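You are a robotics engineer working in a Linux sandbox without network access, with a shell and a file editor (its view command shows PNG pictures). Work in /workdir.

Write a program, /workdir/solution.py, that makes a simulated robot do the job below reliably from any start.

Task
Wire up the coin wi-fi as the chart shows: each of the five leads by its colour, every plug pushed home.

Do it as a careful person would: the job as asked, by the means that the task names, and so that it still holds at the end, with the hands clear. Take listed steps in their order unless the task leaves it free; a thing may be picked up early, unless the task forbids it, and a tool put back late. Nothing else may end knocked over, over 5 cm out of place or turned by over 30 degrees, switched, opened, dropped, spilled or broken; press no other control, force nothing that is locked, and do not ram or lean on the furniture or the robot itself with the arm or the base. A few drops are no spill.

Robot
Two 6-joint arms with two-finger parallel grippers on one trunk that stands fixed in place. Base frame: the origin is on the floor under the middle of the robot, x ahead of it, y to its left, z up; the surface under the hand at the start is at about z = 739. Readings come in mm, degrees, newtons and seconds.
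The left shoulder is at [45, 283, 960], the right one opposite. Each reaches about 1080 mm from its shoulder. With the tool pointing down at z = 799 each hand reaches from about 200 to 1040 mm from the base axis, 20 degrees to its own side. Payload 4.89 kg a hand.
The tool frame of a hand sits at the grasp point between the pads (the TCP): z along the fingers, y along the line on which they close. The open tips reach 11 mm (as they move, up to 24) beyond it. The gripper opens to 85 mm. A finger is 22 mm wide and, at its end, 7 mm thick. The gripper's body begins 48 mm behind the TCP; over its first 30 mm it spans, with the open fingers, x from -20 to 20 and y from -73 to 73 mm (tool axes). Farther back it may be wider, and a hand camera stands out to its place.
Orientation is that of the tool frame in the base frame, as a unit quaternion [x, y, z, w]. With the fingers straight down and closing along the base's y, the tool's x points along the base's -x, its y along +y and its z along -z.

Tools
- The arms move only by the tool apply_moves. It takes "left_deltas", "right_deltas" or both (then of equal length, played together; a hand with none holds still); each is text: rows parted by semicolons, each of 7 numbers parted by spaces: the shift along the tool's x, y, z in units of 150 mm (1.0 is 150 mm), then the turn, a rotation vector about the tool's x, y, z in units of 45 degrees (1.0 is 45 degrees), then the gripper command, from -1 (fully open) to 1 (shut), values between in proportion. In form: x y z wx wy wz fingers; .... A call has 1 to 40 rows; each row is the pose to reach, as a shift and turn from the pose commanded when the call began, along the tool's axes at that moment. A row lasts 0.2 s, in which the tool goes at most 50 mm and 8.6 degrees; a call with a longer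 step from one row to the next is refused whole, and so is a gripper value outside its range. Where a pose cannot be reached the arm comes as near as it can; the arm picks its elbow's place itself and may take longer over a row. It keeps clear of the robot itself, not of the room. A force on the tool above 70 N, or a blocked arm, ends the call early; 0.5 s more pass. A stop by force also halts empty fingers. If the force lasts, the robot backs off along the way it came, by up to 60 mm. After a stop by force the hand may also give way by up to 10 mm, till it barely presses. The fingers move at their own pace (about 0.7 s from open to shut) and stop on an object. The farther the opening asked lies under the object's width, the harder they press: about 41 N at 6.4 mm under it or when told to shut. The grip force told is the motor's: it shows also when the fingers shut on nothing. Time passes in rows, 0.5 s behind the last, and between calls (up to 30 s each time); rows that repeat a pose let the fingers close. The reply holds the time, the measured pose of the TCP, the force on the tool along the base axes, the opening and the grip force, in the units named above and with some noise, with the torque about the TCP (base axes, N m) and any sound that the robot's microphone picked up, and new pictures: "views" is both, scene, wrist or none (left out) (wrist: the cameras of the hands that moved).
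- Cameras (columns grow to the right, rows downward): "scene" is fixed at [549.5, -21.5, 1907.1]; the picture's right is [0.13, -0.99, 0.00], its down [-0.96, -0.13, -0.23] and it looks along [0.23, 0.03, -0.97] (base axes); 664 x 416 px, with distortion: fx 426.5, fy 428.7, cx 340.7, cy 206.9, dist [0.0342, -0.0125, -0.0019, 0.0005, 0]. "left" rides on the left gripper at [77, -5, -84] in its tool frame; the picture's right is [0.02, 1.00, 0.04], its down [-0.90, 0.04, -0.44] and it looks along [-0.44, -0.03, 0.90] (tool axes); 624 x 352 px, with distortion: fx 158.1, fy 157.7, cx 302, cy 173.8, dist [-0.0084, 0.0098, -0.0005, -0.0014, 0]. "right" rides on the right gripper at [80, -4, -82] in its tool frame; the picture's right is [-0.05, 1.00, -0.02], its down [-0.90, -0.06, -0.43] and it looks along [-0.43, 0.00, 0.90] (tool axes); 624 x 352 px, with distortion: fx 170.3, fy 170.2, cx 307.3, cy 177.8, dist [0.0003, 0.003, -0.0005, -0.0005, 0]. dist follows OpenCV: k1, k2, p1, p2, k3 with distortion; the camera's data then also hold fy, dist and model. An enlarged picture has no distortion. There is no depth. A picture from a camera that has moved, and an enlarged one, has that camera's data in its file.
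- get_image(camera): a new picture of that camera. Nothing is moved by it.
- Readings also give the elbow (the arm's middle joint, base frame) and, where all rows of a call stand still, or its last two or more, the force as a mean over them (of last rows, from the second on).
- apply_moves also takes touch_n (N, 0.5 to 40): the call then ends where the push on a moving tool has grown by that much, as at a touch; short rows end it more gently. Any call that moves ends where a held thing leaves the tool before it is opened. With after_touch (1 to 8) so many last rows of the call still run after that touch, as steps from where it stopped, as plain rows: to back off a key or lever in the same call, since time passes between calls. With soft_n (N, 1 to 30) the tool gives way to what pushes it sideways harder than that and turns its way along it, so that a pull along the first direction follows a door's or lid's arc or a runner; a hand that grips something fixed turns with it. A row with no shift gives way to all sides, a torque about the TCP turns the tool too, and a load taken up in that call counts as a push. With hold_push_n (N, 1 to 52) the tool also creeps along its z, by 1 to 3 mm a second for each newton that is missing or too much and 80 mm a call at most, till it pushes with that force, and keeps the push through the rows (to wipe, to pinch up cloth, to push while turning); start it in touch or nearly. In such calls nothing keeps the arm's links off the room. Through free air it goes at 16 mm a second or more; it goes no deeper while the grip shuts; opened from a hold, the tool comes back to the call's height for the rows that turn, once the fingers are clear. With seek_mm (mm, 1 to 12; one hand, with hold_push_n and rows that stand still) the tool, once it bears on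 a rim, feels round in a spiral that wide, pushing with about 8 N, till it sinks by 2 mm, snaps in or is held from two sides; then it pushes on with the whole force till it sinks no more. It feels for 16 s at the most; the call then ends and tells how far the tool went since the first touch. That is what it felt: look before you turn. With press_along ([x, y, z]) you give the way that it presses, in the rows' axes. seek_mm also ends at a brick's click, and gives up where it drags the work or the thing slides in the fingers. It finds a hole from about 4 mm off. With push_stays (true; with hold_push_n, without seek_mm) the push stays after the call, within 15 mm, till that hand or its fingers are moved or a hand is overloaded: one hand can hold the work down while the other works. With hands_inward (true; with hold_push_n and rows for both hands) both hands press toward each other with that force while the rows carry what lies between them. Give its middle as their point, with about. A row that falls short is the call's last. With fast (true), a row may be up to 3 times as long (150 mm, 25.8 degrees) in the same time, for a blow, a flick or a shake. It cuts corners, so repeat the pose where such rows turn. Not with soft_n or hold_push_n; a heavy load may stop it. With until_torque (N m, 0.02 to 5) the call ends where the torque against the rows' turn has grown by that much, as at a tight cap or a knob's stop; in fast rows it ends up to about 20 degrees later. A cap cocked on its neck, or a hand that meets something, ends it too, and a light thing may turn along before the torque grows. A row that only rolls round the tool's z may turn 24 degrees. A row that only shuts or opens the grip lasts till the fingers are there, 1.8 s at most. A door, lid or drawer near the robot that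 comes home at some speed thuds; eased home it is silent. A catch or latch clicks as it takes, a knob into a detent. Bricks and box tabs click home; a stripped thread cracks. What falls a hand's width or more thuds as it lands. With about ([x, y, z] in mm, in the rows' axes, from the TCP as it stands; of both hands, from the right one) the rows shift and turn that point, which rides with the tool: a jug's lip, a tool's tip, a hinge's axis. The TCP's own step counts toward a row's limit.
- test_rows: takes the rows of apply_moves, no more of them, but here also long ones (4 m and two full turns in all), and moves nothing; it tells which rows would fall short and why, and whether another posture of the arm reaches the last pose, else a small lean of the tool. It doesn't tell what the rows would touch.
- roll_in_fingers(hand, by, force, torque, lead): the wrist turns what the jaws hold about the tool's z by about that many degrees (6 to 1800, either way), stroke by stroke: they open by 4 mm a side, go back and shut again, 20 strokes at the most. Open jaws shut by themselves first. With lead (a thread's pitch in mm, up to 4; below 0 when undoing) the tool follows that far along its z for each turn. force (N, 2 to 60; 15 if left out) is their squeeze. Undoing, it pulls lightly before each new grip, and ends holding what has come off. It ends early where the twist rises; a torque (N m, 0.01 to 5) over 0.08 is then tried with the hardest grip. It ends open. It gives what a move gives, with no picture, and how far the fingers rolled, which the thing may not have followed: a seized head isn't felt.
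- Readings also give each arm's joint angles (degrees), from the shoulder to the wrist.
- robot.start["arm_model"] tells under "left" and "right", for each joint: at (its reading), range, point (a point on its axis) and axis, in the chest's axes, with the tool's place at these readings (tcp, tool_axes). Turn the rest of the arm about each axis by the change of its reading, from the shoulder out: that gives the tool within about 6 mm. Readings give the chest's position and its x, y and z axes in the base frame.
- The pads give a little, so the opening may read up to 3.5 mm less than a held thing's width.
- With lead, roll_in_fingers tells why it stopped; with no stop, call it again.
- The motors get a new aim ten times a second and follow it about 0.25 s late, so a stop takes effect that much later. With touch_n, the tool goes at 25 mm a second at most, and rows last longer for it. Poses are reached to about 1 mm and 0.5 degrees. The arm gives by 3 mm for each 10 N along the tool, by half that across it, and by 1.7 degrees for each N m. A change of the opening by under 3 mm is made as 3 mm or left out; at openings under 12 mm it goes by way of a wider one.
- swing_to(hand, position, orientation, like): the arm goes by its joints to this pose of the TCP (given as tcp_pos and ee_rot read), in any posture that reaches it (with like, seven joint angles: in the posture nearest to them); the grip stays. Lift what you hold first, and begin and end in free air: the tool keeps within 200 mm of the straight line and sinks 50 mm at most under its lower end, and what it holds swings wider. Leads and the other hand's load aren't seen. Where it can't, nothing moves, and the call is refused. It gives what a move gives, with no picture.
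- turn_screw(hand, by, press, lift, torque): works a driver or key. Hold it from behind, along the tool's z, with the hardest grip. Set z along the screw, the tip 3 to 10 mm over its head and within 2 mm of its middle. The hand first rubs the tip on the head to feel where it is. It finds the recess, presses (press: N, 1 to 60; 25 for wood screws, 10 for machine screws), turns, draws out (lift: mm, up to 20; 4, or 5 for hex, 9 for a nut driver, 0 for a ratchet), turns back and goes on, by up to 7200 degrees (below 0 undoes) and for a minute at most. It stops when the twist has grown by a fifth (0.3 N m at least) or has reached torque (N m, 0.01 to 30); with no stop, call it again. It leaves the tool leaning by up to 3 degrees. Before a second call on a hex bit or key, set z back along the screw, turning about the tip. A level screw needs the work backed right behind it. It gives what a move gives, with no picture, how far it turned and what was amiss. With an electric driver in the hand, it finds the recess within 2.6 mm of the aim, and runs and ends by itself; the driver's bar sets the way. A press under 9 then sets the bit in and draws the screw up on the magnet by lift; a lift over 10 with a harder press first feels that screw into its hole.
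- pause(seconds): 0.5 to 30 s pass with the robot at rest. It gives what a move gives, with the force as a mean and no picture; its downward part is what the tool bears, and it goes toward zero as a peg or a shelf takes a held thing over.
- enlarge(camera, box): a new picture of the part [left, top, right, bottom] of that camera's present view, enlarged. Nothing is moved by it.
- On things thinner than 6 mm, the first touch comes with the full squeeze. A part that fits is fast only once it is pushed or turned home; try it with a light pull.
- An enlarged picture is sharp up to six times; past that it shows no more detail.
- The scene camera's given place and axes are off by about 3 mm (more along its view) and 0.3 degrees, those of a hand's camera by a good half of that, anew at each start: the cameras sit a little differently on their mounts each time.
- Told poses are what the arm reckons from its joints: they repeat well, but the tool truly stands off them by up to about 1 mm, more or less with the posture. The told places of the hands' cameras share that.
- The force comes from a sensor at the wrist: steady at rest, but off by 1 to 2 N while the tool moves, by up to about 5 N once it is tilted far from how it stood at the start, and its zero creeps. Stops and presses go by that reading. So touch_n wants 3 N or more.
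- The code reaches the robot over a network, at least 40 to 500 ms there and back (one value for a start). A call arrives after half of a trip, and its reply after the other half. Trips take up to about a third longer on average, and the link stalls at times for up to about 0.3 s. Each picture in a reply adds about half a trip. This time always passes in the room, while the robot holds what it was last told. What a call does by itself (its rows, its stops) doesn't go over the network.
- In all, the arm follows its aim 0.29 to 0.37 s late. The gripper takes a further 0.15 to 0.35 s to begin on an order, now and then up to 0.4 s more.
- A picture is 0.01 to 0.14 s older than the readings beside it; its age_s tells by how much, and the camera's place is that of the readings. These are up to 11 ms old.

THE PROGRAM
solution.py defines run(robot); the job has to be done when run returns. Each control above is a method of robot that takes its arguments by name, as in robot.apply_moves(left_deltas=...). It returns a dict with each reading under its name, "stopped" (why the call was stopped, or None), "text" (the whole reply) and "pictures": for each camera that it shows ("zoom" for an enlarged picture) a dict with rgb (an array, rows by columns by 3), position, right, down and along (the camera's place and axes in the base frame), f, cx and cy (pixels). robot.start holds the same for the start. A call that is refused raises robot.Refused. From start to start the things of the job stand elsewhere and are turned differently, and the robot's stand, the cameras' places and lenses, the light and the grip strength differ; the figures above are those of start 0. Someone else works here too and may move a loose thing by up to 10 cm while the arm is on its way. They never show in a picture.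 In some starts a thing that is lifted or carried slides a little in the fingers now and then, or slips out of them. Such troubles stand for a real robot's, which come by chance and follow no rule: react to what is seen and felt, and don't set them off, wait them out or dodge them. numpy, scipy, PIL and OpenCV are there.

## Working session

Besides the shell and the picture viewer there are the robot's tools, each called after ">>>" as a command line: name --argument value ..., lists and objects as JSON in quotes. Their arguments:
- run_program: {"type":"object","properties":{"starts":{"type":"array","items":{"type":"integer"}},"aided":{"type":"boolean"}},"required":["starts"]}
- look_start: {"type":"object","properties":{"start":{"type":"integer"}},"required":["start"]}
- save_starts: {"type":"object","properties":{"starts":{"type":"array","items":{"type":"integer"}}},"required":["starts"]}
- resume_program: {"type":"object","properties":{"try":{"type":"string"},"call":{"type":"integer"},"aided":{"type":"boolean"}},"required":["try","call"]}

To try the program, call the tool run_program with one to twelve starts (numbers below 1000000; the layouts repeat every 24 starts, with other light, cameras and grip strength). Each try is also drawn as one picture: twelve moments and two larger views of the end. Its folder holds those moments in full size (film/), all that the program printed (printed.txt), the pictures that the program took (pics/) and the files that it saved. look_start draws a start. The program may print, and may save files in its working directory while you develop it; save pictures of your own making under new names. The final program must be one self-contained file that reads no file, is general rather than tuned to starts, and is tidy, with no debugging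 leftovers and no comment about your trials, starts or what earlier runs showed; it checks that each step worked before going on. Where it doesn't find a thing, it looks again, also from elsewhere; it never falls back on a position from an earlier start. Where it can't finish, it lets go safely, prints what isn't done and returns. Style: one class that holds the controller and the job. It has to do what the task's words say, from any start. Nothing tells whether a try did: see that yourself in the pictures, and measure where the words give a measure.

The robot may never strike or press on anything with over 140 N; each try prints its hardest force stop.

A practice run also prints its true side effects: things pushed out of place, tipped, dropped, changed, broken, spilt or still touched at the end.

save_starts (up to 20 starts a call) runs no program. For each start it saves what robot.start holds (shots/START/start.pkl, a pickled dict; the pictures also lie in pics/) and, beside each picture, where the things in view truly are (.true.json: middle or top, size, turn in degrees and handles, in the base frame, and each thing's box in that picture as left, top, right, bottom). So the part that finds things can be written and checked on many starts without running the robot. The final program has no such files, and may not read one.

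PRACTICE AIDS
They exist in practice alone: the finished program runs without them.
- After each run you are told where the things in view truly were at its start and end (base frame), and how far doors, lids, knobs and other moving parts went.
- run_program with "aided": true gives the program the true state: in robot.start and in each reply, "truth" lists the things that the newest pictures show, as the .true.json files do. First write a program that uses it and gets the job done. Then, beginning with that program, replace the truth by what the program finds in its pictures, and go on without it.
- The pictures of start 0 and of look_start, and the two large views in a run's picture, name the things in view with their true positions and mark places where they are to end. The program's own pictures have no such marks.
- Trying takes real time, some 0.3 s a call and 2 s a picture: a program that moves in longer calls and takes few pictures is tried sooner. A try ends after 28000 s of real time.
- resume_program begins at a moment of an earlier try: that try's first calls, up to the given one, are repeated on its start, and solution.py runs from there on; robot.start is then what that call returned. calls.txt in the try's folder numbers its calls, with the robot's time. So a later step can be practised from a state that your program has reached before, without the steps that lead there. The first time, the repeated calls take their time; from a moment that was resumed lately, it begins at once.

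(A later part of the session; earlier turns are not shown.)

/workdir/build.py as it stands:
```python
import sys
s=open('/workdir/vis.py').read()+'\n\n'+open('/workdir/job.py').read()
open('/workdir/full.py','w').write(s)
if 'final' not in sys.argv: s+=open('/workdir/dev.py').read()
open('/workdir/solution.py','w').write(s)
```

```bash
cd /workdir && ls && wc -l vis.py job.py dev.py build.py && cat vis.py
```

```text
__pycache__
base.py
base2.py
build.py
dev.py
full.py
geo.py
hold.py
job.py
logs.py
mont.py
pics
row.py
runs
shots
show.py
solution.py
start0
summ.py
t1.py
t10.py
t11.py
t2.py
t3.py
t4.py
t5.py
t6.py
t7.py
t8.py
t9.py
v
vis.py
  374 vis.py
  537 job.py
   77 dev.py
    5 build.py
  993 total
import cv2
import numpy as np
from numpy.lib.stride_tricks import sliding_window_view
from scipy.optimize import least_squares, minimize
from scipy.spatial.transform import Rotation
from types import SimpleNamespace as Record

UNITS = {
    "modem": (270, 400, 100, 85),
    "power": (100, 250, 110, 89),
    "timer": (-80, 80, 90, 168),
    "aerial": (-210, -100, 100, 85),
}
CHART = {
    "red": (360, 225),
    "orange": (125, -130),
    "yellow": (310, 50),
    "green": (-50, -180),
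    "black": (175, 0),
}
COLOURS = tuple(CHART)
SOCKET_Z = 45.0
BARREL = Record(width=12.0, length=28.5, nose=9.5, flat=False)
LAN = Record(width=15.0, length=28.0, nose=12.5, flat=True)
KIND = {"red": BARREL, "orange": BARREL, "yellow": LAN, "green": LAN, "black": BARREL}
RELIEF = 10.5
CHROMA = np.array([[1.15, 0.75], [0.62, 1.3], [0.24, 1.5], [-0.65, 0.28]])
TOP = (-285, 100, -480, 640)
AHEAD, LEFT, UP = np.eye(3)


def turn(yaw=0.0, pitch=0.0, roll=0.0):
    """Axes of a thing that points along x, turned left by yaw, raised by pitch and rolled (degrees)."""
    return Rotation.from_euler("ZYX", [yaw, -pitch, roll], degrees=True).as_matrix()


def ramp(value, zero, one):
    return np.clip((value - zero) / (one - zero), 0, 1)


def grid(*axes):
    return np.stack(np.meshgrid(*axes, indexing="ij"), -1).astype(float)


def make_view(picture, origin=(0, 0, 0), axes=np.eye(3)):
    """A picture with its camera, told in the frame that has this origin and these axes."""
    return Record(
        rgb=picture["rgb"],
        eye=(picture["position"] - np.asarray(origin)) @ axes,
        axes=axes.T @ np.c_[picture["right"], picture["down"], picture["along"]],
        f=np.array([picture["f"], picture.get("fy", picture["f"])]),
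        centre=np.array([picture["cx"], picture["cy"]]),
        dist=picture.get("dist"),
        rows=len(picture["rgb"]),
    )


def project(view, points):
    local = (np.asarray(points, float) - view.eye) @ view.axes
    xy = local[..., :2] / np.maximum(local[..., 2:], 1.0)
    if view.dist is not None:
        r2 = np.minimum((xy * xy).sum(-1, keepdims=True), 4.0)
        xy = xy * (1 + view.dist[0] * r2 + view.dist[1] * r2 * r2)
    return xy * view.f + view.centre


def on_level(view, pixels, z):
    """Where the rays through these pixels meet the level z."""
    xy = (np.asarray(pixels, float) - view.centre) / view.f
    ray = np.concatenate([xy, np.ones_like(xy[..., :1])], -1) @ view.axes.T
    return view.eye + ray * (z - view.eye[2]) / np.minimum(ray[..., 2:], -1e-3)


def sample(image, pixels, outside=0.0):
    """Bilinear values of a float image at pixels[..., 2]."""
    at = pixels.astype(np.float32)
    at = at if at.ndim == 3 else at.reshape(1, -1, 2)
    values = cv2.remap(image, at, None, cv2.INTER_LINEAR, borderValue=(outside,) * 4)
    return values.reshape(pixels.shape[:-1] + image.shape[2:])


def fill_hull(image, pixels, value):
    hull = cv2.convexHull(np.clip(pixels.reshape(-1, 2), -2e4, 2e4).round().astype(np.int32))
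    cv2.fillConvexPoly(image, hull, value)


def find_row(view, table_z):
    """Place and yaw of the row of units in an overview, and how well they match (0 to 1)."""
    rgb = cv2.GaussianBlur(view.rgb.astype(np.float32), (0, 0), 0.8) + 4
    r, g, b = np.moveaxis(rgb, 2, 0)
    peak = rgb.max(2)
    light = rgb.mean(2) / np.percentile(rgb.mean(2), 97)
    plain = ramp(rgb.min(2) / peak, 0.64, 0.79)
    looks = {
        "modem": plain * ramp(light, 0.55, 0.8),
        "power": ramp(light, 0.42, 0.25),
        "timer": ramp((b - r) / peak, 0.3, 0.55) * ramp((b - g) / peak, 0, 0.1) * ramp(peak, 45, 75),
        "aerial": plain * ramp(abs(light - 0.5), 0.3, 0.1),
    }
    shapes = []
    for name, (y0, y1, depth, height) in UNITS.items():
        along = np.linspace(y0 + 4, y1 - 4, 12)
        top = grid(np.linspace(4, depth - 4, 8), along, [height]).reshape(-1, 3)
        around = np.r_[grid([depth + 5], along, [height]), grid([-8], along, [0])].reshape(-1, 3)
        shapes.append((looks[name].astype(np.float32), top, around, 0.4 if name == "timer" else 0.2))

    def misfit(pose):
        axes, origin = turn(pose[2]), np.r_[pose[:2], table_z]
        return -sum(weight * (sample(look, project(view, top @ axes.T + origin)).mean()
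                              - 0.5 * sample(look, project(view, around @ axes.T + origin)).mean())
                    for look, top, around, weight in shapes)

    blue = cv2.morphologyEx((looks["timer"] > 0.5).astype(np.uint8), cv2.MORPH_OPEN, np.ones((3, 3)))
    _, _, stats, middles = cv2.connectedComponentsWithStats(blue)
    guesses = [np.r_[(on_level(view, middle, table_z + 140) - back * turn(yaw)[:, 0])[:2], yaw]
               for middle, area in zip(middles[1:], stats[1:, 4]) if area > 300
               for yaw in range(-60, 61, 6) for back in (10, 30, 50)]
    steps = np.r_[np.zeros((1, 3)), np.diag([10, 10, 3])]
    fits = [minimize(misfit, guess, method="Nelder-Mead",
                     options={"initial_simplex": guess + steps, "xatol": 0.1, "fatol": 1e-4})
            for guess in sorted(guesses, key=misfit)[:3]]
    best = min(fits, key=lambda fit: fit.fun, default=None)
    return (None, 0.0) if best is None else (best.x, -best.fun)


def find_sockets(view):
    """(y, pixel) of the empty sockets that the view shows, searched round where they should be."""
    step, reach = 0.25, 24
    grey = view.rgb.astype(np.float32).max(2)
    y, z = np.moveaxis(grid(*[np.arange(-9, 9.1, step)] * 2), 2, 0)
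    found = []
    for colour, places in CHART.items():
        out = np.maximum(abs(y) - 6.4, abs(z) - 4.5) if KIND[colour].flat else np.hypot(y, z) - 3.2
        hole, rim = ramp(out, 0.2, -0.2), ramp(abs(out - 0.3), 0.55, 0.15)
        for place in places:
            dark_face = UNITS["power"][0] < place < UNITS["power"][1]
            pattern = cv2.GaussianBlur((rim if dark_face else -hole).astype(np.float32), (0, 0), 1.0)
            span = np.arange(-reach, reach, step)
            face = grid([0], place + span, SOCKET_Z + span)[0]
            patch = sample(grey, project(view, face), -1.0)
            match = cv2.matchTemplate(patch, pattern, cv2.TM_CCOEFF_NORMED)
            half = len(pattern) // 2
            match[cv2.erode(patch, np.ones(pattern.shape))[half:-half, half:-half] < 0] = 0
            _, score, _, (column, row) = cv2.minMaxLoc(match)
            if score > (0.6 if dark_face else 0.8):
                found.append((place, project(view, face[row + half, column + half])))
    return found


def chroma(rgb):
    log = np.log(rgb + 6)
    return np.stack([log[..., 0] - log[..., 1], (log[..., 0] + log[..., 1]) / 2 - log[..., 2]], -1)


def bearing(offset):
    return np.degrees(np.arctan2(offset[..., 0], offset[..., 1]))


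def read_colours(view):
    """Adds where the view shows the free top, and how each pixel differs from the wood round it."""
    height, width = view.rgb.shape[:2]
    spot = on_level(view, grid(np.arange(height), np.arange(width))[..., ::-1], 0.0)
    top = ((spot[..., 0] > TOP[0]) & (spot[..., 0] < TOP[1])
           & (spot[..., 1] > TOP[2]) & (spot[..., 1] < TOP[3])).astype(np.uint8)
    for y0, y1, depth, tall in UNITS.values():
        fill_hull(top, project(view, grid([-2, depth + 5], [y0 - 4, y1 + 4], [0, tall + 3])), 0)
    top[max(view.rows, 0):] = 0
    view.top = top > 0
    view.scale = np.linalg.norm(spot[height // 2, width // 2] - view.eye) / view.f[0]
    rgb = cv2.GaussianBlur(view.rgb.astype(np.float32), (0, 0), 0.7)
    wood = np.median(rgb[view.top] if view.top.any() else rgb.reshape(-1, 3), 0)
    shrink = min(1.0, view.scale / 3)
    small = cv2.resize(np.where(view.top[..., None], rgb, wood), None, fx=shrink, fy=shrink,
                       interpolation=cv2.INTER_AREA)
    around = cv2.medianBlur(small.round().astype(np.uint8), 21).astype(np.float32)
    around = cv2.resize(cv2.GaussianBlur(around, (0, 0), 1.5), (width, height))
    view.wood = chroma(wood)
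    view.offset = chroma(rgb) - chroma(around)
    view.hue = bearing(view.offset) + 12 * ramp(rgb[..., 0], 244, 253) * (view.offset[..., 1] > 0)
    view.light = rgb.max(2) / (around.max(2) + 1)
    return view


def learn_hues(views, hues, spread):
    """Moves each lead's bearing from the wood's colour to the peak that the views show near it."""
    strong = np.concatenate([view.hue[view.top & (np.linalg.norm(view.offset, axis=2) > 0.5)] for view in views])
    angles = np.arange(-180, 180.0)
    counts = np.histogram(strong, np.arange(-180.5, 180))[0].astype(np.float32)
    counts = np.sqrt(cv2.GaussianBlur(counts[None], (0, 0), 2.5)[0])
    shifts = np.arange(-2 * spread, 2 * spread + 1.0)
    fits = [(np.interp(hue + shifts, angles, counts) + 1) * np.exp(-0.5 * (shifts / spread) ** 2) for hue in hues]
    apart = (hues[1] + shifts[:, None]) - (hues[2] + shifts) > 0.6 * (hues[1] - hues[2])
    orange, yellow = np.unravel_index(np.argmax((fits[1][:, None] + fits[2]) * apart), apart.shape)
    return hues + shifts[[np.argmax(fits[0]), orange, yellow, np.argmax(fits[3])]]


def disc(view, radius):
    return cv2.getStructuringElement(cv2.MORPH_ELLIPSE, (2 * int(0.5 + radius / view.scale) + 1,) * 2)


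def segment(view, hues):
    """Adds view.leads: for each colour, how surely each pixel shows that lead (0 to 1)."""
    size = np.linalg.norm(view.offset, axis=2)
    off = (view.hue[..., None] - hues + 180) % 360 - 180
    glare = 30 * ramp(size, 0.6, 0.3) * ramp(view.light, 0.95, 1.05)
    off[..., 2] += np.clip(-off[..., 2], 0, glare)
    nearest, near = abs(off).argmin(2), ramp(abs(off).min(2), 45, 30) * ramp(view.light, 0.2, 0.35)
    leads = []
    for k, least in enumerate((0.3, 0.19, 0.18, 0.36)):
        sizes = size[view.top & (nearest == k) & (near > 0.5) & (size > 1.3 * least)]
        half = np.clip(0.5 * np.percentile(sizes, 60), least, 0.42) if len(sizes) > 30 else 0.4
        leads.append(ramp(size / half, 0.65, 1.35) * near * (nearest == k))
    shine = (view.light > 1.0) * (1 - sum(leads))
    for k, lead in enumerate(leads):
        leads[k] = np.maximum(lead, shine * cv2.morphologyEx(lead.astype(np.float32), cv2.MORPH_CLOSE, disc(view, 2.5)))
    greyer = -(view.offset @ view.wood) / (view.wood @ view.wood)
    core = (ramp(view.light, 0.7, 0.55) * ramp(greyer, 0.2, 0.45) * ramp(sum(leads), 1, 0)).astype(np.float32)
    leads.append(cv2.dilate(core, disc(view, 1.3)) * ramp(view.light, 0.78, 0.58) * ramp(sum(leads), 1, 0))
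    view.leads = [(mask * view.top).astype(np.float32) for mask in leads]
    return view


def plan_of(views, x0, x1, y0, y1, step):
    """The leads as seen from above, each cell taken from the view that has it nearest its middle."""
    cells = grid(np.arange(x0, x1, step), np.arange(y0, y1, step), [6.0])[:, :, 0]
    leads = np.zeros((len(COLOURS),) + cells.shape[:2], np.float32)
    best = np.zeros(cells.shape[:2])
    for view in views:
        pixels = project(view, cells)
        inside = np.minimum(pixels, np.array(view.rgb.shape[1::-1]) - 1 - pixels).min(2)
        take = (inside > best) & (sample(view.top.astype(np.float32), pixels) > 0.5)
        best[take] = inside[take]
        for layer, mask in zip(leads, view.leads):
            layer[take] = sample(mask, pixels)[take]
    return Record(cells=cells, step=step, leads=leads, seen=best > 0)


def find_plugs(plan, colour):
    """Lying plugs of this colour in a plan, best first. A plug's place is the middle of its body's front."""
    kind, own = KIND[colour], plan.leads[COLOURS.index(colour)]
    others = np.minimum(plan.leads.sum(0) - own, 1)
    bare = (plan.seen * (1 - np.minimum(own + others, 1))).astype(np.float32)
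    dense = cv2.GaussianBlur(own, (0, 0), 4 / plan.step)
    cells = np.nonzero(dense > max(0.2, np.sort(dense, None)[-1500]))
    half, yaws = int(38 / plan.step), np.arange(-180, 180, 7.5)
    span = grid(*[np.arange(-half, half + 1) * plan.step] * 2).reshape(-1, 2)
    a, b = np.transpose([span @ turn(yaw)[:2, :2] for yaw in yaws], (2, 1, 0))
    out = np.maximum(abs(a) - kind.length / 2, abs(b) - kind.width / 2)
    end = kind.length / 2 + (kind.nose if colour == "black" else 4)
    body, tail, side, ahead = [(part / part.sum(0)).astype(np.float32) for part in (
        ramp(out, 0.5, -1.0), (a < -kind.length / 2) & (a > -kind.length / 2 - 20) & (abs(b) < 2.4),
        (out > 3) & (out < 8) & (abs(b) > 7), (a > end) & (a < end + 10) & (abs(b) < 8))]
    own, others, bare = [sliding_window_view(np.pad(layer, half), (2 * half + 1,) * 2)[cells].reshape(-1, len(span))
                         for layer in (own, others, bare)]
    score = (own @ (0.7 * body + 0.3 * tail - 0.5 * side - 0.9 * ahead) - bare @ (0.5 * body + 0.1 * tail)
             + others @ (0.3 * body + 0.1 * tail) * ramp(own @ body, 0.25, 0.5))
    plugs, middles = [], plan.cells[cells]
    while len(plugs) < 4 and score.max(initial=0) > 0.25:
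        cell, k = np.unravel_index(score.argmax(), score.shape)
        axes = turn(yaws[k])
        plugs.append(Record(colour=colour, place=middles[cell] + axes[:, 0] * kind.length / 2, yaw=yaws[k],
                            score=score[cell, k]))
        local = (middles - middles[cell]) @ axes
        score[(abs(local[:, 0] + 5) < kind.length + 5) & (abs(local[:, 1]) < kind.width - 1)] = 0
    return plugs


def plug_parts(kind):
    """Corners of the two convex coloured parts, the body and the cord's sleeve, in the plug's axes."""
    ring = np.array([[0, np.cos(t), np.sin(t)] for t in np.arange(16) * np.pi / 8])
    core = np.sign(ring.round(3)) * [0, kind.width / 2 - 1.8, 4.2] if kind.flat else ring * 4.2
    rounding = ((0.0, 0.1), (0.55, 1.25), (1.8, 1.8)) if kind.flat else ((0.0, 0.4), (0.4, 1.4), (1.4, 1.8))
    body = [core + ring * radius - AHEAD * x for depth, radius in rounding for x in (depth, kind.length - depth)]
    return np.concatenate(body), np.r_[ring * 3.8 - AHEAD * kind.length, ring * 2.9 - AHEAD * (kind.length + RELIEF)]


def outside_of(corners, pixels):
    """About how far (px) each pixel lies outside the convex hull of the corners; negative inside."""
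    hull = corners[cv2.convexHull(corners.astype(np.float32), returnPoints=False)[:, 0]]
    edge = np.roll(hull, -1, 0) - hull
    normal = np.c_[edge[:, 1], -edge[:, 0]] / (np.linalg.norm(edge, axis=1, keepdims=True) + 1e-9)
    return (pixels @ normal.T - (hull * normal).sum(1)).max(-1)


def fit_lying(view, guess):
    """Fits the outline of a plug that lies on the top to a close view."""
    kind, own = KIND[guess.colour], view.leads[COLOURS.index(guess.colour)]
    parts = plug_parts(kind)
    trust = (view.top * (1 - 0.8 * np.clip(sum(view.leads) - own, 0, 1))).astype(np.float32)

    def outlines(change):
        return [project(view, part @ turn(guess.yaw + change[2]).T + guess.place + [*change[:2], 0]) for part in parts]

    def outside(change, pixels):
        return np.minimum(*[outside_of(outline, pixels) for outline in outlines(change)]) * view.scale

    change = np.zeros(3)
    for soft, band in ((1.5, 5.0), (0.6, 2.5)):
        corners = np.concatenate(outlines(change))
        low, high = corners.min(0) - band / view.scale, corners.max(0) + band / view.scale
        pixels = grid(np.arange(low[0], high[0]), np.arange(low[1], high[1])).reshape(-1, 2)
        pixels = pixels[abs(outside(change, pixels)) < band]
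        shown, weight = sample(own, pixels), sample(trust, pixels)
        change = least_squares(lambda c: weight * (0.5 - 0.5 * np.tanh(outside(c, pixels) / soft) - shown),
                               change, x_scale=[1, 1, 3], max_nfev=25, ftol=1e-4).x
    return Record(colour=guess.colour, place=guess.place + [*change[:2], 0], yaw=guess.yaw + change[2],
                  score=guess.score)


def fit_held(view, colour, hues, held):
    """Fits the held plug's outline, in a view told in the tool frame, starting from how it was held before.
    A hold is the plug's front in the tool frame and the tool's tilt that makes the plug level."""
    kind = KIND[colour]
    rgb = cv2.GaussianBlur(view.rgb.astype(np.float32), (0, 0), 0.8)
    wood = np.median(rgb[:len(rgb) // 5].reshape(-1, 3), 0)
    if colour == "black":
        own = ramp(np.log((rgb[..., :2].sum(2) + 6) / wood[:2].sum()), -0.1, -1.2)
    else:
        hue = np.radians(hues[COLOURS.index(colour)])
        offset = chroma(rgb) - chroma(wood)
        own = ramp(offset @ [np.sin(hue), np.cos(hue)] - 0.5 * abs(offset @ [np.cos(hue), -np.sin(hue)]), 0.1, 0.7)
    border = 400
    own = cv2.copyMakeBorder(own.astype(np.float32), *[border] * 4, cv2.BORDER_REPLICATE)
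    body, sleeve = plug_parts(kind)
    cord = np.r_[sleeve[16:] * [1, 0.8, 0.8], sleeve[16:] * [1, 1.2, 1.2] - 6 * AHEAD]
    pads = grid([3 - kind.length, -4], [-12, 12], [-3, 3]).reshape(-1, 3)
    pivot, tilt = held.front - 18 * tool_axes(0, held.tilt)[0], held.tilt
    for turns, reach in ((np.arange(-27, 28, 3.0), 7.0), (np.arange(-3, 3.1, 0.75), 1.0)):
        scale = (pivot - view.eye) @ view.axes[:, 2] / view.f[0]
        margin, tried = int(reach / scale), []
        for level in tilt + turns:
            outlines = [project(view, (part + 18 * AHEAD) @ tool_axes(0, level) + pivot)
                        for part in (body, sleeve, cord, pads)]
            corners = np.concatenate(outlines[:2]).astype(int)
            low, high = corners.min(0) - 8, corners.max(0) + 8
            pixels = grid(np.arange(low[1], high[1]), np.arange(low[0], high[0]))[..., ::-1]
            out = [outside_of(outline, pixels) * scale for outline in outlines]
            edge = np.minimum(out[0], out[1])
            pattern = (-edge * np.exp(-0.5 * (edge / 0.35) ** 2) * ramp(out[2], 0, 0.4)
                       * np.where(out[3] > 0, 1, 0 if colour == "black" else 0.25))
            inner, outer = np.maximum(pattern, 0), np.maximum(-pattern, 0)
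            first, last = low + border - margin, high + border + margin
            match = cv2.matchTemplate(own[first[1]:last[1], first[0]:last[0]],
                                      (inner / inner.sum() - outer / outer.sum()).astype(np.float32), cv2.TM_CCORR)
            _, score, _, at = cv2.minMaxLoc(match)
            tried.append((score * (1 - 0.004 * abs(level - held.tilt)), level, np.subtract(at, margin) * scale))
        score, tilt, shift = max(tried, key=lambda each: each[0])
        sight = (pivot - view.eye) / np.linalg.norm(pivot - view.eye)
        shift = view.axes[:, :2] @ shift
        pivot = pivot + shift - sight * (shift @ sight)
    return Record(front=pivot + 18 * tool_axes(0, tilt)[0], tilt=tilt, score=score)


def read_plan(plan, layer, points):
    """Values of one of a plan's layers at points[..., 3] of the top."""
    return sample(layer, ((points - plan.cells[0, 0]) / plan.step)[..., 1::-1])


def trace_cord(plan, plug, length):
    """(point, yaw toward the plug) every 5 mm along the cord behind a plug, as far as the plan shows it."""
    own = cv2.GaussianBlur(plan.leads[COLOURS.index(plug.colour)], (0, 0), 1.2 / plan.step)
    yaw = plug.yaw
    point = plug.place - turn(yaw)[:, 0] * (KIND[plug.colour].length + RELIEF)
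    bends, ahead, path = np.arange(-40, 41, 4), np.array([5, 8, 11, 15, 20]), []
    while len(path) * 5 < length:
        angles = np.radians(yaw + bends)
        back = -np.c_[np.cos(angles), np.sin(angles), 0 * angles]
        fit = read_plan(plan, own, point + back[:, None] * ahead[:, None]) @ (1 / ahead) / (1 / ahead).sum()
        best = np.argmax(fit - 0.002 * abs(bends))
        if fit[best] < 0.1:
            break
        yaw, point = yaw + bends[best], point + 5 * back[best]
        path.append((point, yaw))
    return path
```

```bash
cd /workdir && cat job.py
```

```text
SIDE = {"left": 1, "right": -1}
FINGER = 24.3
CORD = 335.0
TABLE_GUESS = 740.0
SOCKETS = {place: colour for colour, places in CHART.items() for place in places}
WALLS = np.concatenate([
    part.reshape(-1, 3) for y0, y1, depth, height in UNITS.values() for part in (
        grid([0], np.linspace(y0, y1, 24), np.linspace(0, height, 18)),
        grid(np.linspace(0, depth, 14), np.linspace(y0, y1, 24), [height]),
        grid(np.linspace(0, depth, 14), [y0, y1], np.linspace(0, height, 18)))])


def tool_axes(yaw=0.0, tilt=0.0):
    """Fingers down, closing across the direction yaw, their tips swung that way by tilt."""
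    return turn(yaw, tilt) @ np.diag([-1.0, 1.0, -1.0])


def spare_reach(hand, position, axes):
    """How much farther (mm) the arm could stretch than this pose in the base frame asks."""
    wrist = position - 242 * axes[:, 2] - [60, 420 * SIDE[hand], 960]
    heading = np.arctan2(wrist[1], wrist[0]) + SIDE[hand] * np.arcsin(min(133 / np.hypot(*wrist[:2]), 1))
    along, across, _ = turn(np.degrees(heading)).T
    link = np.cross(axes[:, 2], across)
    rest = wrist - 100 * link / np.linalg.norm(link)
    return 817 - np.hypot(rest @ along, rest[2])


def clearance(position, axes, opening, points):
    """About the least distance from the gripper, with its camera, to any of the points."""
    x, y, z = ((points - position) @ axes).T
    levels = [-98, -82, -80, -70, -45, -22, -15, 17, 20]
    half = opening / 2
    wide = np.interp(z, levels, [40, 40, 64 + half / 7, 64 + half / 7, 44 + half / 1.6, 32 + half,
                                 14 + half, 14 + half, 7 + half])
    thick = np.interp(z, levels, [38, 20, 20, 19, 15, 14, 11, 11, 11])
    return min(np.max([abs(x) - thick, abs(y) - wide, z - FINGER], 0).min(),
               np.max([abs(x + 42) - 11, abs(y) - 18, abs(z + 101) - 20], 0).min(),
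               np.max([abs(x - 70) - 30, abs(y) - 24, abs(z + 100) - 21], 0).min())


def grasp_pose(point, yaw, tilt):
    """The tool pose whose fingers stand on the top, with the middle of their ends over the point."""
    axes = tool_axes(yaw, tilt)
    return np.r_[point[:2], 11 * np.sin(np.radians(abs(tilt)))] - FINGER * axes[:, 2], axes


def body_point(plug):
    """Where the fingers take a plug so that they stay clear of the unit when it is home."""
    return plug.place - 16 * turn(plug.yaw)[:, 0]


def seated(socket):
    """Points on the plug that sits in this socket."""
    return grid(np.arange(-39, 0, 6), [socket - 7, socket + 7], [SOCKET_Z - 6, SOCKET_Z + 6]).reshape(-1, 3)


def clutter(plan, layer, point, yaw, along, across):
    """Area (mm2) that a layer covers in two strips, one on each side of a line through the point."""
    side = np.arange(*across, 1.0)
    return read_plan(plan, layer, grid(np.arange(*along, 1.0), np.r_[side, -side], [0])[:, :, 0]
                     @ turn(yaw).T + point).sum()


def in_the_way(plan, plug, opening):
    """For each colour, the area of that lead that lies over the plug or where the fingers go."""
    kind = KIND[plug.colour]
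    areas = []
    for colour, layer in zip(COLOURS, plan.leads):
        area = clutter(plan, layer, plug.place, plug.yaw, (-30, -3), (kind.width / 2 + 3, opening / 2 + 9))
        if colour != plug.colour:
            end = -2 if colour == "black" else kind.nose
            area += clutter(plan, layer, plug.place, plug.yaw, (-kind.length, end), (0.5, kind.width / 2 + 2))
        areas.append(area)
    return np.array(areas)


def cord_between(first, second):
    """Points along a cord between two plugs, each given as (front, yaw), as seen from above."""
    backs = [-turn(yaw)[:2, 0] for _, yaw in (first, second)]
    ends = [np.asarray(front)[:2] + 39 * back for (front, _), back in zip((first, second), backs)]
    t = np.linspace(0, 1, 40)[:, None]
    for handle in range(20, 260, 10):
        curve = (ends[0] * (1 - t) ** 2 * (1 + 2 * t) + ends[1] * t ** 2 * (3 - 2 * t)
                 + 3 * handle * t * (1 - t) * (backs[0] * (1 - t) + backs[1] * t))
        if np.linalg.norm(np.diff(curve, axis=0), axis=1).sum() > CORD - 15:
            break
    return curve


def hindrance(plug, cord, sockets):
    """From 0 to 1, how far a plugged lead would keep the fingers from a loose plug."""
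    line = plug.place[:2] + np.outer(np.arange(-45, 11, 5), turn(plug.yaw)[:2, 0])
    gap = np.linalg.norm(line[:, None] - cord, axis=2).min()
    room = clearance(*grasp_pose(body_point(plug), plug.yaw, 22), 28, np.concatenate([seated(y) for y in sockets]))
    return max(ramp(gap, 40, 15), ramp(room, 12, 0))


def next_plug(plan, plugs, plugged):
    """The first of the order of plugs in which the leads get least in each other's way."""
    count = len(plugs)
    mates = {colour: [k for k in range(count) if plugs[k].colour == colour] for colour in COLOURS}
    costs = {}
    for lead, (colour, own) in enumerate(mates.items()):
        loose = [ramp(in_the_way(plan, plug, 26)[lead], 10, 40) for plug in plugs]
        for mask in range(1 << len(own)):
            done = [k for n, k in enumerate(own) if mask >> n & 1]
            sockets = [y for y in CHART[colour] if y in plugged] + [plugs[k].socket for k in done]
            left = [plugs[k] for k in own if k not in done]
            ends = [((0, y), 0) for y in sockets] + [(plug.place, plug.yaw) for plug in left]
            cost = np.zeros(count)
            if sockets and len(ends) == 2:
                cord = cord_between(*ends)
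                cost += [hindrance(plug, cord if plug.colour != colour else cord[:20], sockets) for plug in plugs]
            cost += np.multiply(loose, 1.0 if not done else 0.4 if left else 0.0)
            if not sockets and len(own) == 2:
                for k, other in (own, own[::-1]):
                    outward = np.sign(plugs[k].socket - plugs[other].socket)
                    span = (plugs[k].socket - plugs[other].place[1]) * outward
                    cost[k] += ramp(span, 30, -30) + 0.7 * ramp(span, 220, 330)
            costs[colour, sum(1 << k for k in done)] = cost
    masks = {colour: sum(1 << k for k in own) for colour, own in mates.items()}
    best = {(1 << count) - 1: (0.0, None)}
    for done in range((1 << count) - 2, -1, -1):
        cost = np.minimum(sum(costs[colour, done & mask] for colour, mask in masks.items()), 1.5)
        early = 1 + 0.03 * (count - bin(done).count("1"))
        best[done] = min((best[done | 1 << k][0] + early * (cost[k] + plugs[k].doubt)
                          + (early - 1) * -plugs[k].place[0] / 300, k) for k in range(count) if not done >> k & 1)
    return plugs[best[0][1]]


class Wiring:
    """Drives the two arms and wires the units. Places are told in the row's frame: its origin is on the
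    top under the timer's middle socket, x points into the units and y along them to the left."""

    def __init__(self, robot):
        self.robot = robot
        self.state = dict(robot.start)
        self.aim = {hand: self.measured(hand) for hand in SIDE}
        self.opening = {hand: 85.0 for hand in SIDE}
        self.cameras = {hand: make_view(robot.start["pictures"][hand], *self.aim[hand]) for hand in SIDE}
        self.frames = {name: (np.zeros(3), np.eye(3)) for name in ("left", "right", "scene")}
        self.parked = set()
        self.hues = None
        self.plan = None
        self.plugged = set()
        self.setbacks = []

    # Moving

    def measured(self, hand):
        """The tool's pose in the base frame."""
        return (np.array(self.state[hand + "_tcp_pos"], float),
                Rotation.from_quat(self.state[hand + "_ee_rot"]).as_matrix())

    def pose(self, hand):
        origin, frame = self.frames[hand]
        position, axes = self.measured(hand)
        return (position - origin) @ frame, frame.T @ axes

    def in_base(self, hand, position, axes):
        origin, frame = self.frames[hand]
        return origin + frame @ position, frame @ axes

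    def reach(self, hand, position, axes):
        return spare_reach(hand, *self.in_base(hand, position, axes))

    def force(self, hand):
        return np.array(self.state[hand + "_ft_force"], float) @ self.frames[hand][1]

    def play(self, hand, rows, **options):
        fingers = 1 - 2 * self.opening[hand] / 85
        text = "; ".join(" ".join(f"{value:.5f}" for value in (*row, fingers)) for row in rows)
        reply = self.robot.apply_moves(**{hand + "_deltas": text}, **options)
        self.state.update(reply)
        if reply["stopped"]:
            self.aim[hand] = self.measured(hand)
        return reply

    def drive(self, hand, position, axes, step=40.0, rest=0, **options):
        """Moves the tool straight to a pose in the base frame; tells whether it got there unstopped."""
        start, start_axes = self.aim[hand]
        shift = (position - start) @ start_axes
        spin = Rotation.from_matrix(start_axes.T @ axes).as_rotvec(degrees=True)
        count = int(min(40 - rest, 1 + max(np.linalg.norm(shift) / step, np.linalg.norm(spin) / 7)))
        shares = np.minimum(np.arange(1, count + rest + 1) / count, 1)
        self.aim[hand] = position, axes
        self.parked.discard(hand)
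        reply = self.play(hand, np.outer(shares, np.r_[shift / 150, spin / 45]), **options)
        missed = np.linalg.norm(self.measured(hand)[0] - position) > 3 and np.linalg.norm(self.force(hand)) < 6
        if missed:
            self.aim[hand] = self.measured(hand)
        return not (reply["stopped"] or missed)

    def go(self, hand, position, axes, **options):
        return self.drive(hand, *self.in_base(hand, position, axes), **options)

    def shift(self, hand, by, **options):
        position, axes = self.aim[hand]
        return self.drive(hand, position + self.frames[hand][1] @ by, axes, **options)

    def grip(self, hand, opening):
        self.opening[hand] = opening
        self.play(hand, np.zeros((1, 6)))
        return self.state[hand + "_grip_width"]

    def withdraw(self, hand):
        """Draws the empty fingers back along their length till they are above the leads."""
        position, axes = self.pose(hand)
        if position[2] < 150:
            self.go(hand, position - axes[:, 2] * (170 - position[2]), axes, step=25)

    def park(self, hand):
        if hand not in self.parked:
            self.withdraw(hand)
            self.drive(hand, np.array([350.0, 450 * SIDE[hand], 1050]), tool_axes())
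            self.parked.add(hand)

    def touch_down(self, hand, position, axes):
        """Lowers the fingers along their length onto the top; tells how far above the pose they touched."""
        down = axes[:, 2] / -axes[2, 2]
        if self.go(hand, position - 9 * down, axes, step=5, touch_n=5):
            self.go(hand, position + 7 * down, axes, step=1.2, touch_n=3)
        return self.pose(hand)[0][2] - position[2]

    # Looking

    def zoom(self, name, point, scale):
        """An enlarged view round a point, with about that many mm to a pixel."""
        if name == "scene":
            camera = make_view(self.robot.start["pictures"]["scene"], *self.frames[name])
        else:
            position, axes = self.pose(name)
            mount = self.cameras[name]
            camera = Record(**{**vars(mount), "eye": position + axes @ mount.eye, "axes": axes @ mount.axes})
        size = np.array(camera.rgb.shape[1::-1])
        half = size / 2 * np.clip(scale * camera.f[0] / ((point - camera.eye) @ camera.axes[:, 2]), 1 / 6, 1)
        middle = np.clip(project(camera, point), half, size - half)
        reply = self.robot.enlarge(camera=name, box=[int(round(edge)) for edge in (*middle - half, *middle + half)])
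        view = make_view(reply["pictures"]["zoom"], *self.frames[name])
        if name != "scene":
            view.rows = int(project(view, view.eye + axes @ [-60, 0, 100])[1])
        return view

    def look_at(self, hand, point, distance, slant, scale, yaw=0.0, off_axis=15.0):
        """Brings the hand's camera to see the point at that slant from the vertical; None if out of reach."""
        for more, nearer in ((0, 1.0), (0, 0.85), (8, 0.85), (16, 0.85)):
            axes = tool_axes(yaw, slant + more - off_axis)
            eye = point - distance * nearer * tool_axes(yaw, slant + more)[:, 2]
            position = eye - axes @ self.cameras[hand].eye
            if self.reach(hand, position, axes) > 12 and clearance(position, axes, 85, WALLS) > 20:
                self.park("left" if hand == "right" else "right")
                self.go(hand, position, axes, rest=2)
                return self.zoom(hand, point, scale)
        return None

    def overviews(self):
        """Pictures that should show the whole row: the scene camera's, then each hand's."""
        yield self.robot.get_image(camera="scene")["pictures"]["scene"]
        for hand, side in SIDE.items():
            self.parked.discard(hand)
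            self.drive(hand, np.array([560.0, 150 * side - 50, 1200]), tool_axes(0, 15), rest=2)
            picture = self.robot.get_image(camera=hand)["pictures"][hand]
            self.park(hand)
            yield picture

    def locate_row(self):
        for picture in self.overviews():
            pose, score = find_row(make_view(picture), TABLE_GUESS)
            if score > 0.4:
                self.frames = dict.fromkeys(self.frames, (np.r_[pose[:2], TABLE_GUESS], turn(pose[2])))
                if self.measure_sockets(pose[2]):
                    return True
        return False

    def measure_sockets(self, yaw):
        """Fits the row's frame to the sockets, for each hand as its own camera sees them."""
        origin, axes = self.frames["scene"]
        marks = []
        for k, (hand, side) in enumerate(SIDE.items()):
            for y in (335, 175, 0, -155)[::side][:3]:
                view = self.look_at(hand, np.array([0, y, SOCKET_Z]), 240, 55, 0.4, off_axis=26)
                marks += [(k, view, *found) for found in (find_sockets(view) if view else [])]
            self.park(hand)
        if len({y for _, _, y, _ in marks}) < 5:
            return False

        def misfit(fit):
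            errors = [project(view, fit[3 * k:3 * k + 3] + turn(fit[6]) @ [0, y, SOCKET_Z]) - pixel
                      for k, view, y, pixel in marks]
            return np.concatenate(errors + [0.05 * (fit[:3] - fit[3:6])])

        fit = least_squares(misfit, np.zeros(7), loss="soft_l1")
        fit = least_squares(misfit, fit.x, loss="cauchy")
        if np.percentile(abs(fit.fun), 75) > 1.5:
            return False
        for name, shift in (("left", fit.x[:3]), ("right", fit.x[3:6]), ("scene", (fit.x[:3] + fit.x[3:6]) / 2)):
            self.frames[name] = origin + axes @ shift, turn(yaw + fit.x[6])
        return True

    def loose_plugs(self, views, plan, colour):
        """The plugs of a colour that lie in the plan, without those that sit in sockets."""
        seen_at = [on_level(view, project(view, [0, y, SOCKET_Z]), 6.0)
                   for view in views for y in CHART[colour] if y in self.plugged]
        return [plug for plug in find_plugs(plan, colour)
                if all(np.linalg.norm(plug.place - spot) > 20 for spot in seen_at)]

    def survey(self, by_hand):
        """The loose plugs, each with the socket that it is to go into."""
        spots = [np.array([-120.0, y, 0]) for y in (-260, -40, 180, 420)]
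        if by_hand:
            views = [self.look_at(max(SIDE, key=lambda hand: self.reach(hand, spot, tool_axes())), spot, 480, 15, 0.9)
                     for spot in spots]
        else:
            for hand in SIDE:
                self.park(hand)
            views = [self.zoom("scene", spot, 0.8) for spot in spots]
        views = [read_colours(view) for view in views if view]
        if self.hues is None or by_hand:
            self.hues = learn_hues(views, bearing(CHROMA - np.mean([view.wood for view in views], 0)), 8)
        self.plan = plan_of([segment(view, self.hues) for view in views], -300, 90, -480, 640, 1.5)
        plugs = []
        for colour, sockets in CHART.items():
            free = sorted(set(sockets) - self.plugged)
            found = self.loose_plugs(views, self.plan, colour)[:len(free)] if free else []
            if len(found) == 2:
                left = sum(turn(plug.yaw)[:, 1] for plug in found) + [0, 0.3, 0]
                found.sort(key=lambda plug: plug.place @ left)
            elif found:
                free.sort(key=lambda y: abs(y - found[0].place[1]))
            for plug, socket in zip(found, free):
                plug.socket = socket
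                plug.doubt = 8 * self.failures(plug) + 5 * (len(found) < len(free)) + 10 * ramp(plug.score, 0.55, 0.3)
                plugs.append(plug)
        return plugs

    def failures(self, plug):
        return sum(colour == plug.colour and np.linalg.norm(place - plug.place) < 25 for colour, place in self.setbacks)

    def look_closely(self, hand, plug):
        """The plug as the hand's camera finds it, and the plan round it; (None, None) if it isn't there."""
        yaw = np.clip(plug.yaw, -80, 80)
        view = self.look_at(hand, plug.place - 45 * turn(yaw)[:, 0], 330, 12, 0.55, yaw, off_axis=12)
        if view is None:
            return None, None
        segment(read_colours(view), learn_hues([view], self.hues, 5))
        x, y = plug.place[:2]
        plan = plan_of([view], x - 170, x + 90, y - 150, y + 150, 1.0)
        found = [each for each in self.loose_plugs([view], plan, plug.colour)
                 if np.linalg.norm(each.place - plug.place) < 35]
        if not found:
            return None, None
        fit = fit_plug([view], max(found, key=lambda each: each.score - np.linalg.norm(each.place - plug.place) / 80))
        fit.socket = plug.socket
        return fit, plan

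    # Handling

    def obstacles(self):
        return np.concatenate([WALLS] + [seated(y) for y in self.plugged])

    def home_pose(self, socket, front, pitch):
        """The tool pose with the held plug home, given its front in the tool frame and the tilt that levels it."""
        axes = tool_axes(0, pitch)
        return np.array([0, socket, SOCKET_Z]) - axes @ front, axes

    def plug_grasp(self, hand, plug):
        """(spare reach, pose, tilt) of the most upright grasp that can also bring the plug home, or None."""
        for tilt in (18, 22, 26, 30, 35):
            position, axes = grasp_pose(body_point(plug), plug.yaw, tilt)
            home = self.home_pose(plug.socket, (plug.place - position) @ axes, tilt)
            spare = min(self.reach(hand, position, axes), self.reach(hand, *home))
            if (spare > 20 and abs(plug.yaw) < 110 and clearance(*home, 24, WALLS) > 4.5
                    and clearance(position, axes, 28, self.obstacles()) > 3):
                return Record(spare=spare, position=position, axes=axes, tilt=tilt)
        return None

    def pinch(self, hand, position, axes, opening):
        """Sets the fingers on the top and shuts them; gives their gap, or None if they met something else."""
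        self.opening[hand] = opening
        self.go(hand, position - 130 * axes[:, 2], axes)
        self.go(hand, position - 70 * axes[:, 2], axes, step=20)
        if self.touch_down(hand, position, axes) > 7:
            return None
        self.shift(hand, 0.8 * UP)
        return self.grip(hand, 0)

    def let_go(self, hand):
        self.grip(hand, min(self.state[hand + "_grip_width"] + 12, 85))
        self.withdraw(hand)

    def free_spot(self, plug, behind, near):
        """A clear place for a plug that is held this far behind its front, within its cord's length."""
        plan, own = self.plan, COLOURS.index(plug.colour)
        taken = np.minimum(plan.leads.sum(0) - plan.leads[own] + 0.2 * ~plan.seen, 1).astype(np.float32)
        anchors = [np.array([-60, y, 6]) for y in CHART[plug.colour] if y in self.plugged]

        def cost(spot):
            held = spot - behind * AHEAD
            return (clutter(plan, taken, spot, 0, (-50, 20), (0.5, 24)) + 0.3 * clutter(plan, taken, spot, 0, (-70, 30), (24, 40))
                    + 0.7 * np.linalg.norm(spot - near) + 0.3 * abs(spot[1] - plug.socket) + 10 * max(-250 - held[0], 0)
                    + sum(20 * max(np.linalg.norm(held - anchor) + behind - CORD + 15, 0) for anchor in anchors)
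                    + 300 * ramp(np.linalg.norm(spot - plug.place), 50, 25))

        return min(grid(np.arange(-190, -70, 15), near[1] + np.arange(-150, 151, 15), [6]).reshape(-1, 3), key=cost)

    def tow(self, hand, plug, plan):
        """Draws a plug that can't be taken where it lies to a clear place, by its rear or by its cord."""
        kind, ahead = KIND[plug.colour], turn(plug.yaw)[:, 0]
        holds = [(behind, plug.place - behind * ahead, plug.yaw, kind.width) for behind in (22, 33)]
        holds += [(44 + 5 * k, point, yaw, 5.0) for k, (point, yaw) in enumerate(trace_cord(plan, plug, 120))][1:]
        leads, own = plan.leads.sum(0), plan.leads[COLOURS.index(plug.colour)]
        options = []
        for behind, point, yaw, width in holds:
            yaw = (yaw + 100) % 360 - 100
            final_yaw, yaw = (0, yaw) if yaw < 100 else (-90 * np.sign(180 - yaw), yaw - 180)
            for tilt in (0, 10):
                position, axes = grasp_pose(point, yaw, tilt)
                if self.reach(hand, position, axes) > 12 and clearance(position, axes, width + 14, self.obstacles()) > 4:
                    area = (clutter(plan, leads, point, yaw, (-14, 15), (width / 2 + 3, width / 2 + 17))
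                            + clutter(plan, leads - own, point, yaw, (-14, 15), (0.5, width / 2 + 3)))
                    options.append((area + 0.25 * behind + tilt, behind, point, yaw, final_yaw, tilt, width))
        if not options:
            return False
        options.sort(key=lambda option: option[0])
        _, behind, point, yaw, final_yaw, tilt, width = options[min(3 * max(self.failures(plug) - 1, 0), len(options) - 1)]
        gap = self.pinch(hand, *grasp_pose(point, yaw, tilt), width + 14)
        if gap is not None and gap > 1.5:
            end = self.free_spot(plug, behind, plug.place - 70 * ahead) - behind * AHEAD
            out = point - 35 * turn(yaw if final_yaw == 0 else yaw + 180)[:, 0]
            for spot, heading, height in ((out, yaw, 8), (end + 30 * AHEAD, final_yaw, 16), (end, final_yaw, 5)):
                position, axes = grasp_pose(spot, heading, tilt)
                if not self.go(hand, position + height * UP, axes, step=10, touch_n=7):
                    break
        self.let_go(hand)
        return gap is not None and gap > 1.5

    def put_down(self, hand, plug, held):
        """Lays the held plug on a clear place of the top."""
        position, axes = self.pose(hand)
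        spot = self.free_spot(plug, 39, (position + axes @ held.front) * [1, 1, 0] - 90 * AHEAD)
        axes = tool_axes(0, held.tilt)
        position = spot - axes @ held.front
        self.go(hand, position + 65 * UP, axes, step=10, touch_n=8)
        self.shift(hand, (position[2] - 4 - self.pose(hand)[0][2]) * UP, step=3, touch_n=4)
        self.let_go(hand)

    def check_hold(self, hand, plug, held):
        position, axes = self.pose(hand)
        self.zoom(hand, position + axes @ held.front - 18 * turn(0, 0)[:, 0], 0.16)
        return held

    def push_home(self, hand, plug, held):
        """Feels the held plug into its socket and pushes till it snaps; tells whether it is home."""
        kind = KIND[plug.colour]
        home, axes = self.home_pose(plug.socket, held.front, held.tilt)
        before = home - (kind.nose + 5) * AHEAD
        if not (self.go(hand, before + [-10, 0, 22], axes, step=10, touch_n=10)
                and self.go(hand, before, axes, step=5, touch_n=8, rest=1)):
            return False
        self.shift(hand, before - self.pose(hand)[0])
        reply = self.play(hand, np.zeros((3, 6)), hold_push_n=9, seek_mm=4, press_along=list(axes[0]),
                          about=list(held.front + kind.nose * axes[0]))
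        self.aim[hand] = self.measured(hand)

        def gap():
            position, axes = self.pose(hand)
            return -(position + axes @ held.front)[0]

        snapped = "snap" in str(reply.get("heard"))
        for _ in range(16):
            push = -self.force(hand)[0]
            if snapped or push > 52 or (push > 20 and gap() > kind.nose - 2.5):
                break
            self.shift(hand, 2.5 * AHEAD, step=1.0)
            snapped = "snap" in str(self.state.get("heard"))
        if snapped:
            self.shift(hand, 1.5 * AHEAD, step=1.0)
        self.shift(hand, self.force(hand) * 0.2 + 0.4 * AHEAD, step=2.0)
        return snapped

    def fetch(self, plug):
        """Takes one loose plug to its socket, or at least to a place where it can be taken."""
        def spare(hand):
            grasp = self.plug_grasp(hand, plug)
            return 1000 + min(grasp.spare, 150) - 4 * grasp.tilt if grasp else self.reach(hand, plug.place, tool_axes())

        hand = max(SIDE, key=lambda hand: spare(hand) + 0.01 * self.reach(hand, plug.place, tool_axes()))
        seen, plan = self.look_closely(hand, plug)
        if seen is None:
            return False
        plug, kind = seen, KIND[plug.colour]
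        grasp = self.plug_grasp(hand, plug)
        openings = [kind.width + more for more in (18, 14, 10) if in_the_way(plan, plug, kind.width + more).sum() < 15]
        if grasp is None or not openings or self.failures(plug) % 3 == 2:
            return self.tow(hand, plug, plan)
        width = self.pinch(hand, grasp.position, grasp.axes, openings[0])
        if width is None or abs(width - kind.width) > 1.5:
            self.let_go(hand)
            return False
        position, axes = self.pose(hand)
        held = Record(front=(plug.place - position) @ axes * [1, 0, 1], tilt=grasp.tilt)
        stop = np.array([-85, plug.socket, 72]) - tool_axes() @ held.front
        carried = (self.go(hand, position - 70 * axes[:, 2], axes, step=10, touch_n=8)
                   and self.go(hand, stop, tool_axes(), step=20, touch_n=8, rest=1))
        if abs(self.state[hand + "_grip_width"] - kind.width) > 2.5:
            self.let_go(hand)
            return False
        held = self.check_hold(hand, plug, held)
        if carried and self.push_home(hand, plug, held):
            self.plugged.add(plug.socket)
            self.let_go(hand)
            return True
        self.shift(hand, -25 * AHEAD, step=3, touch_n=15)
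        self.put_down(hand, plug, held)
        return False

    def wire(self):
        for hand in SIDE:
            self.park(hand)
        if not self.locate_row():
            return
        missed = False
        for _ in range(24):
            if len(self.plugged) == len(SOCKETS):
                break
            plugs = self.survey(by_hand=False) or self.survey(by_hand=True)
            if not plugs:
                break
            plug = next_plug(self.plan, plugs, self.plugged)
            if not self.fetch(plug):
                self.setbacks.append((plug.colour, plug.place))
        for hand in SIDE:
            self.park(hand)


def run(robot):
    Wiring(robot).wire()
```

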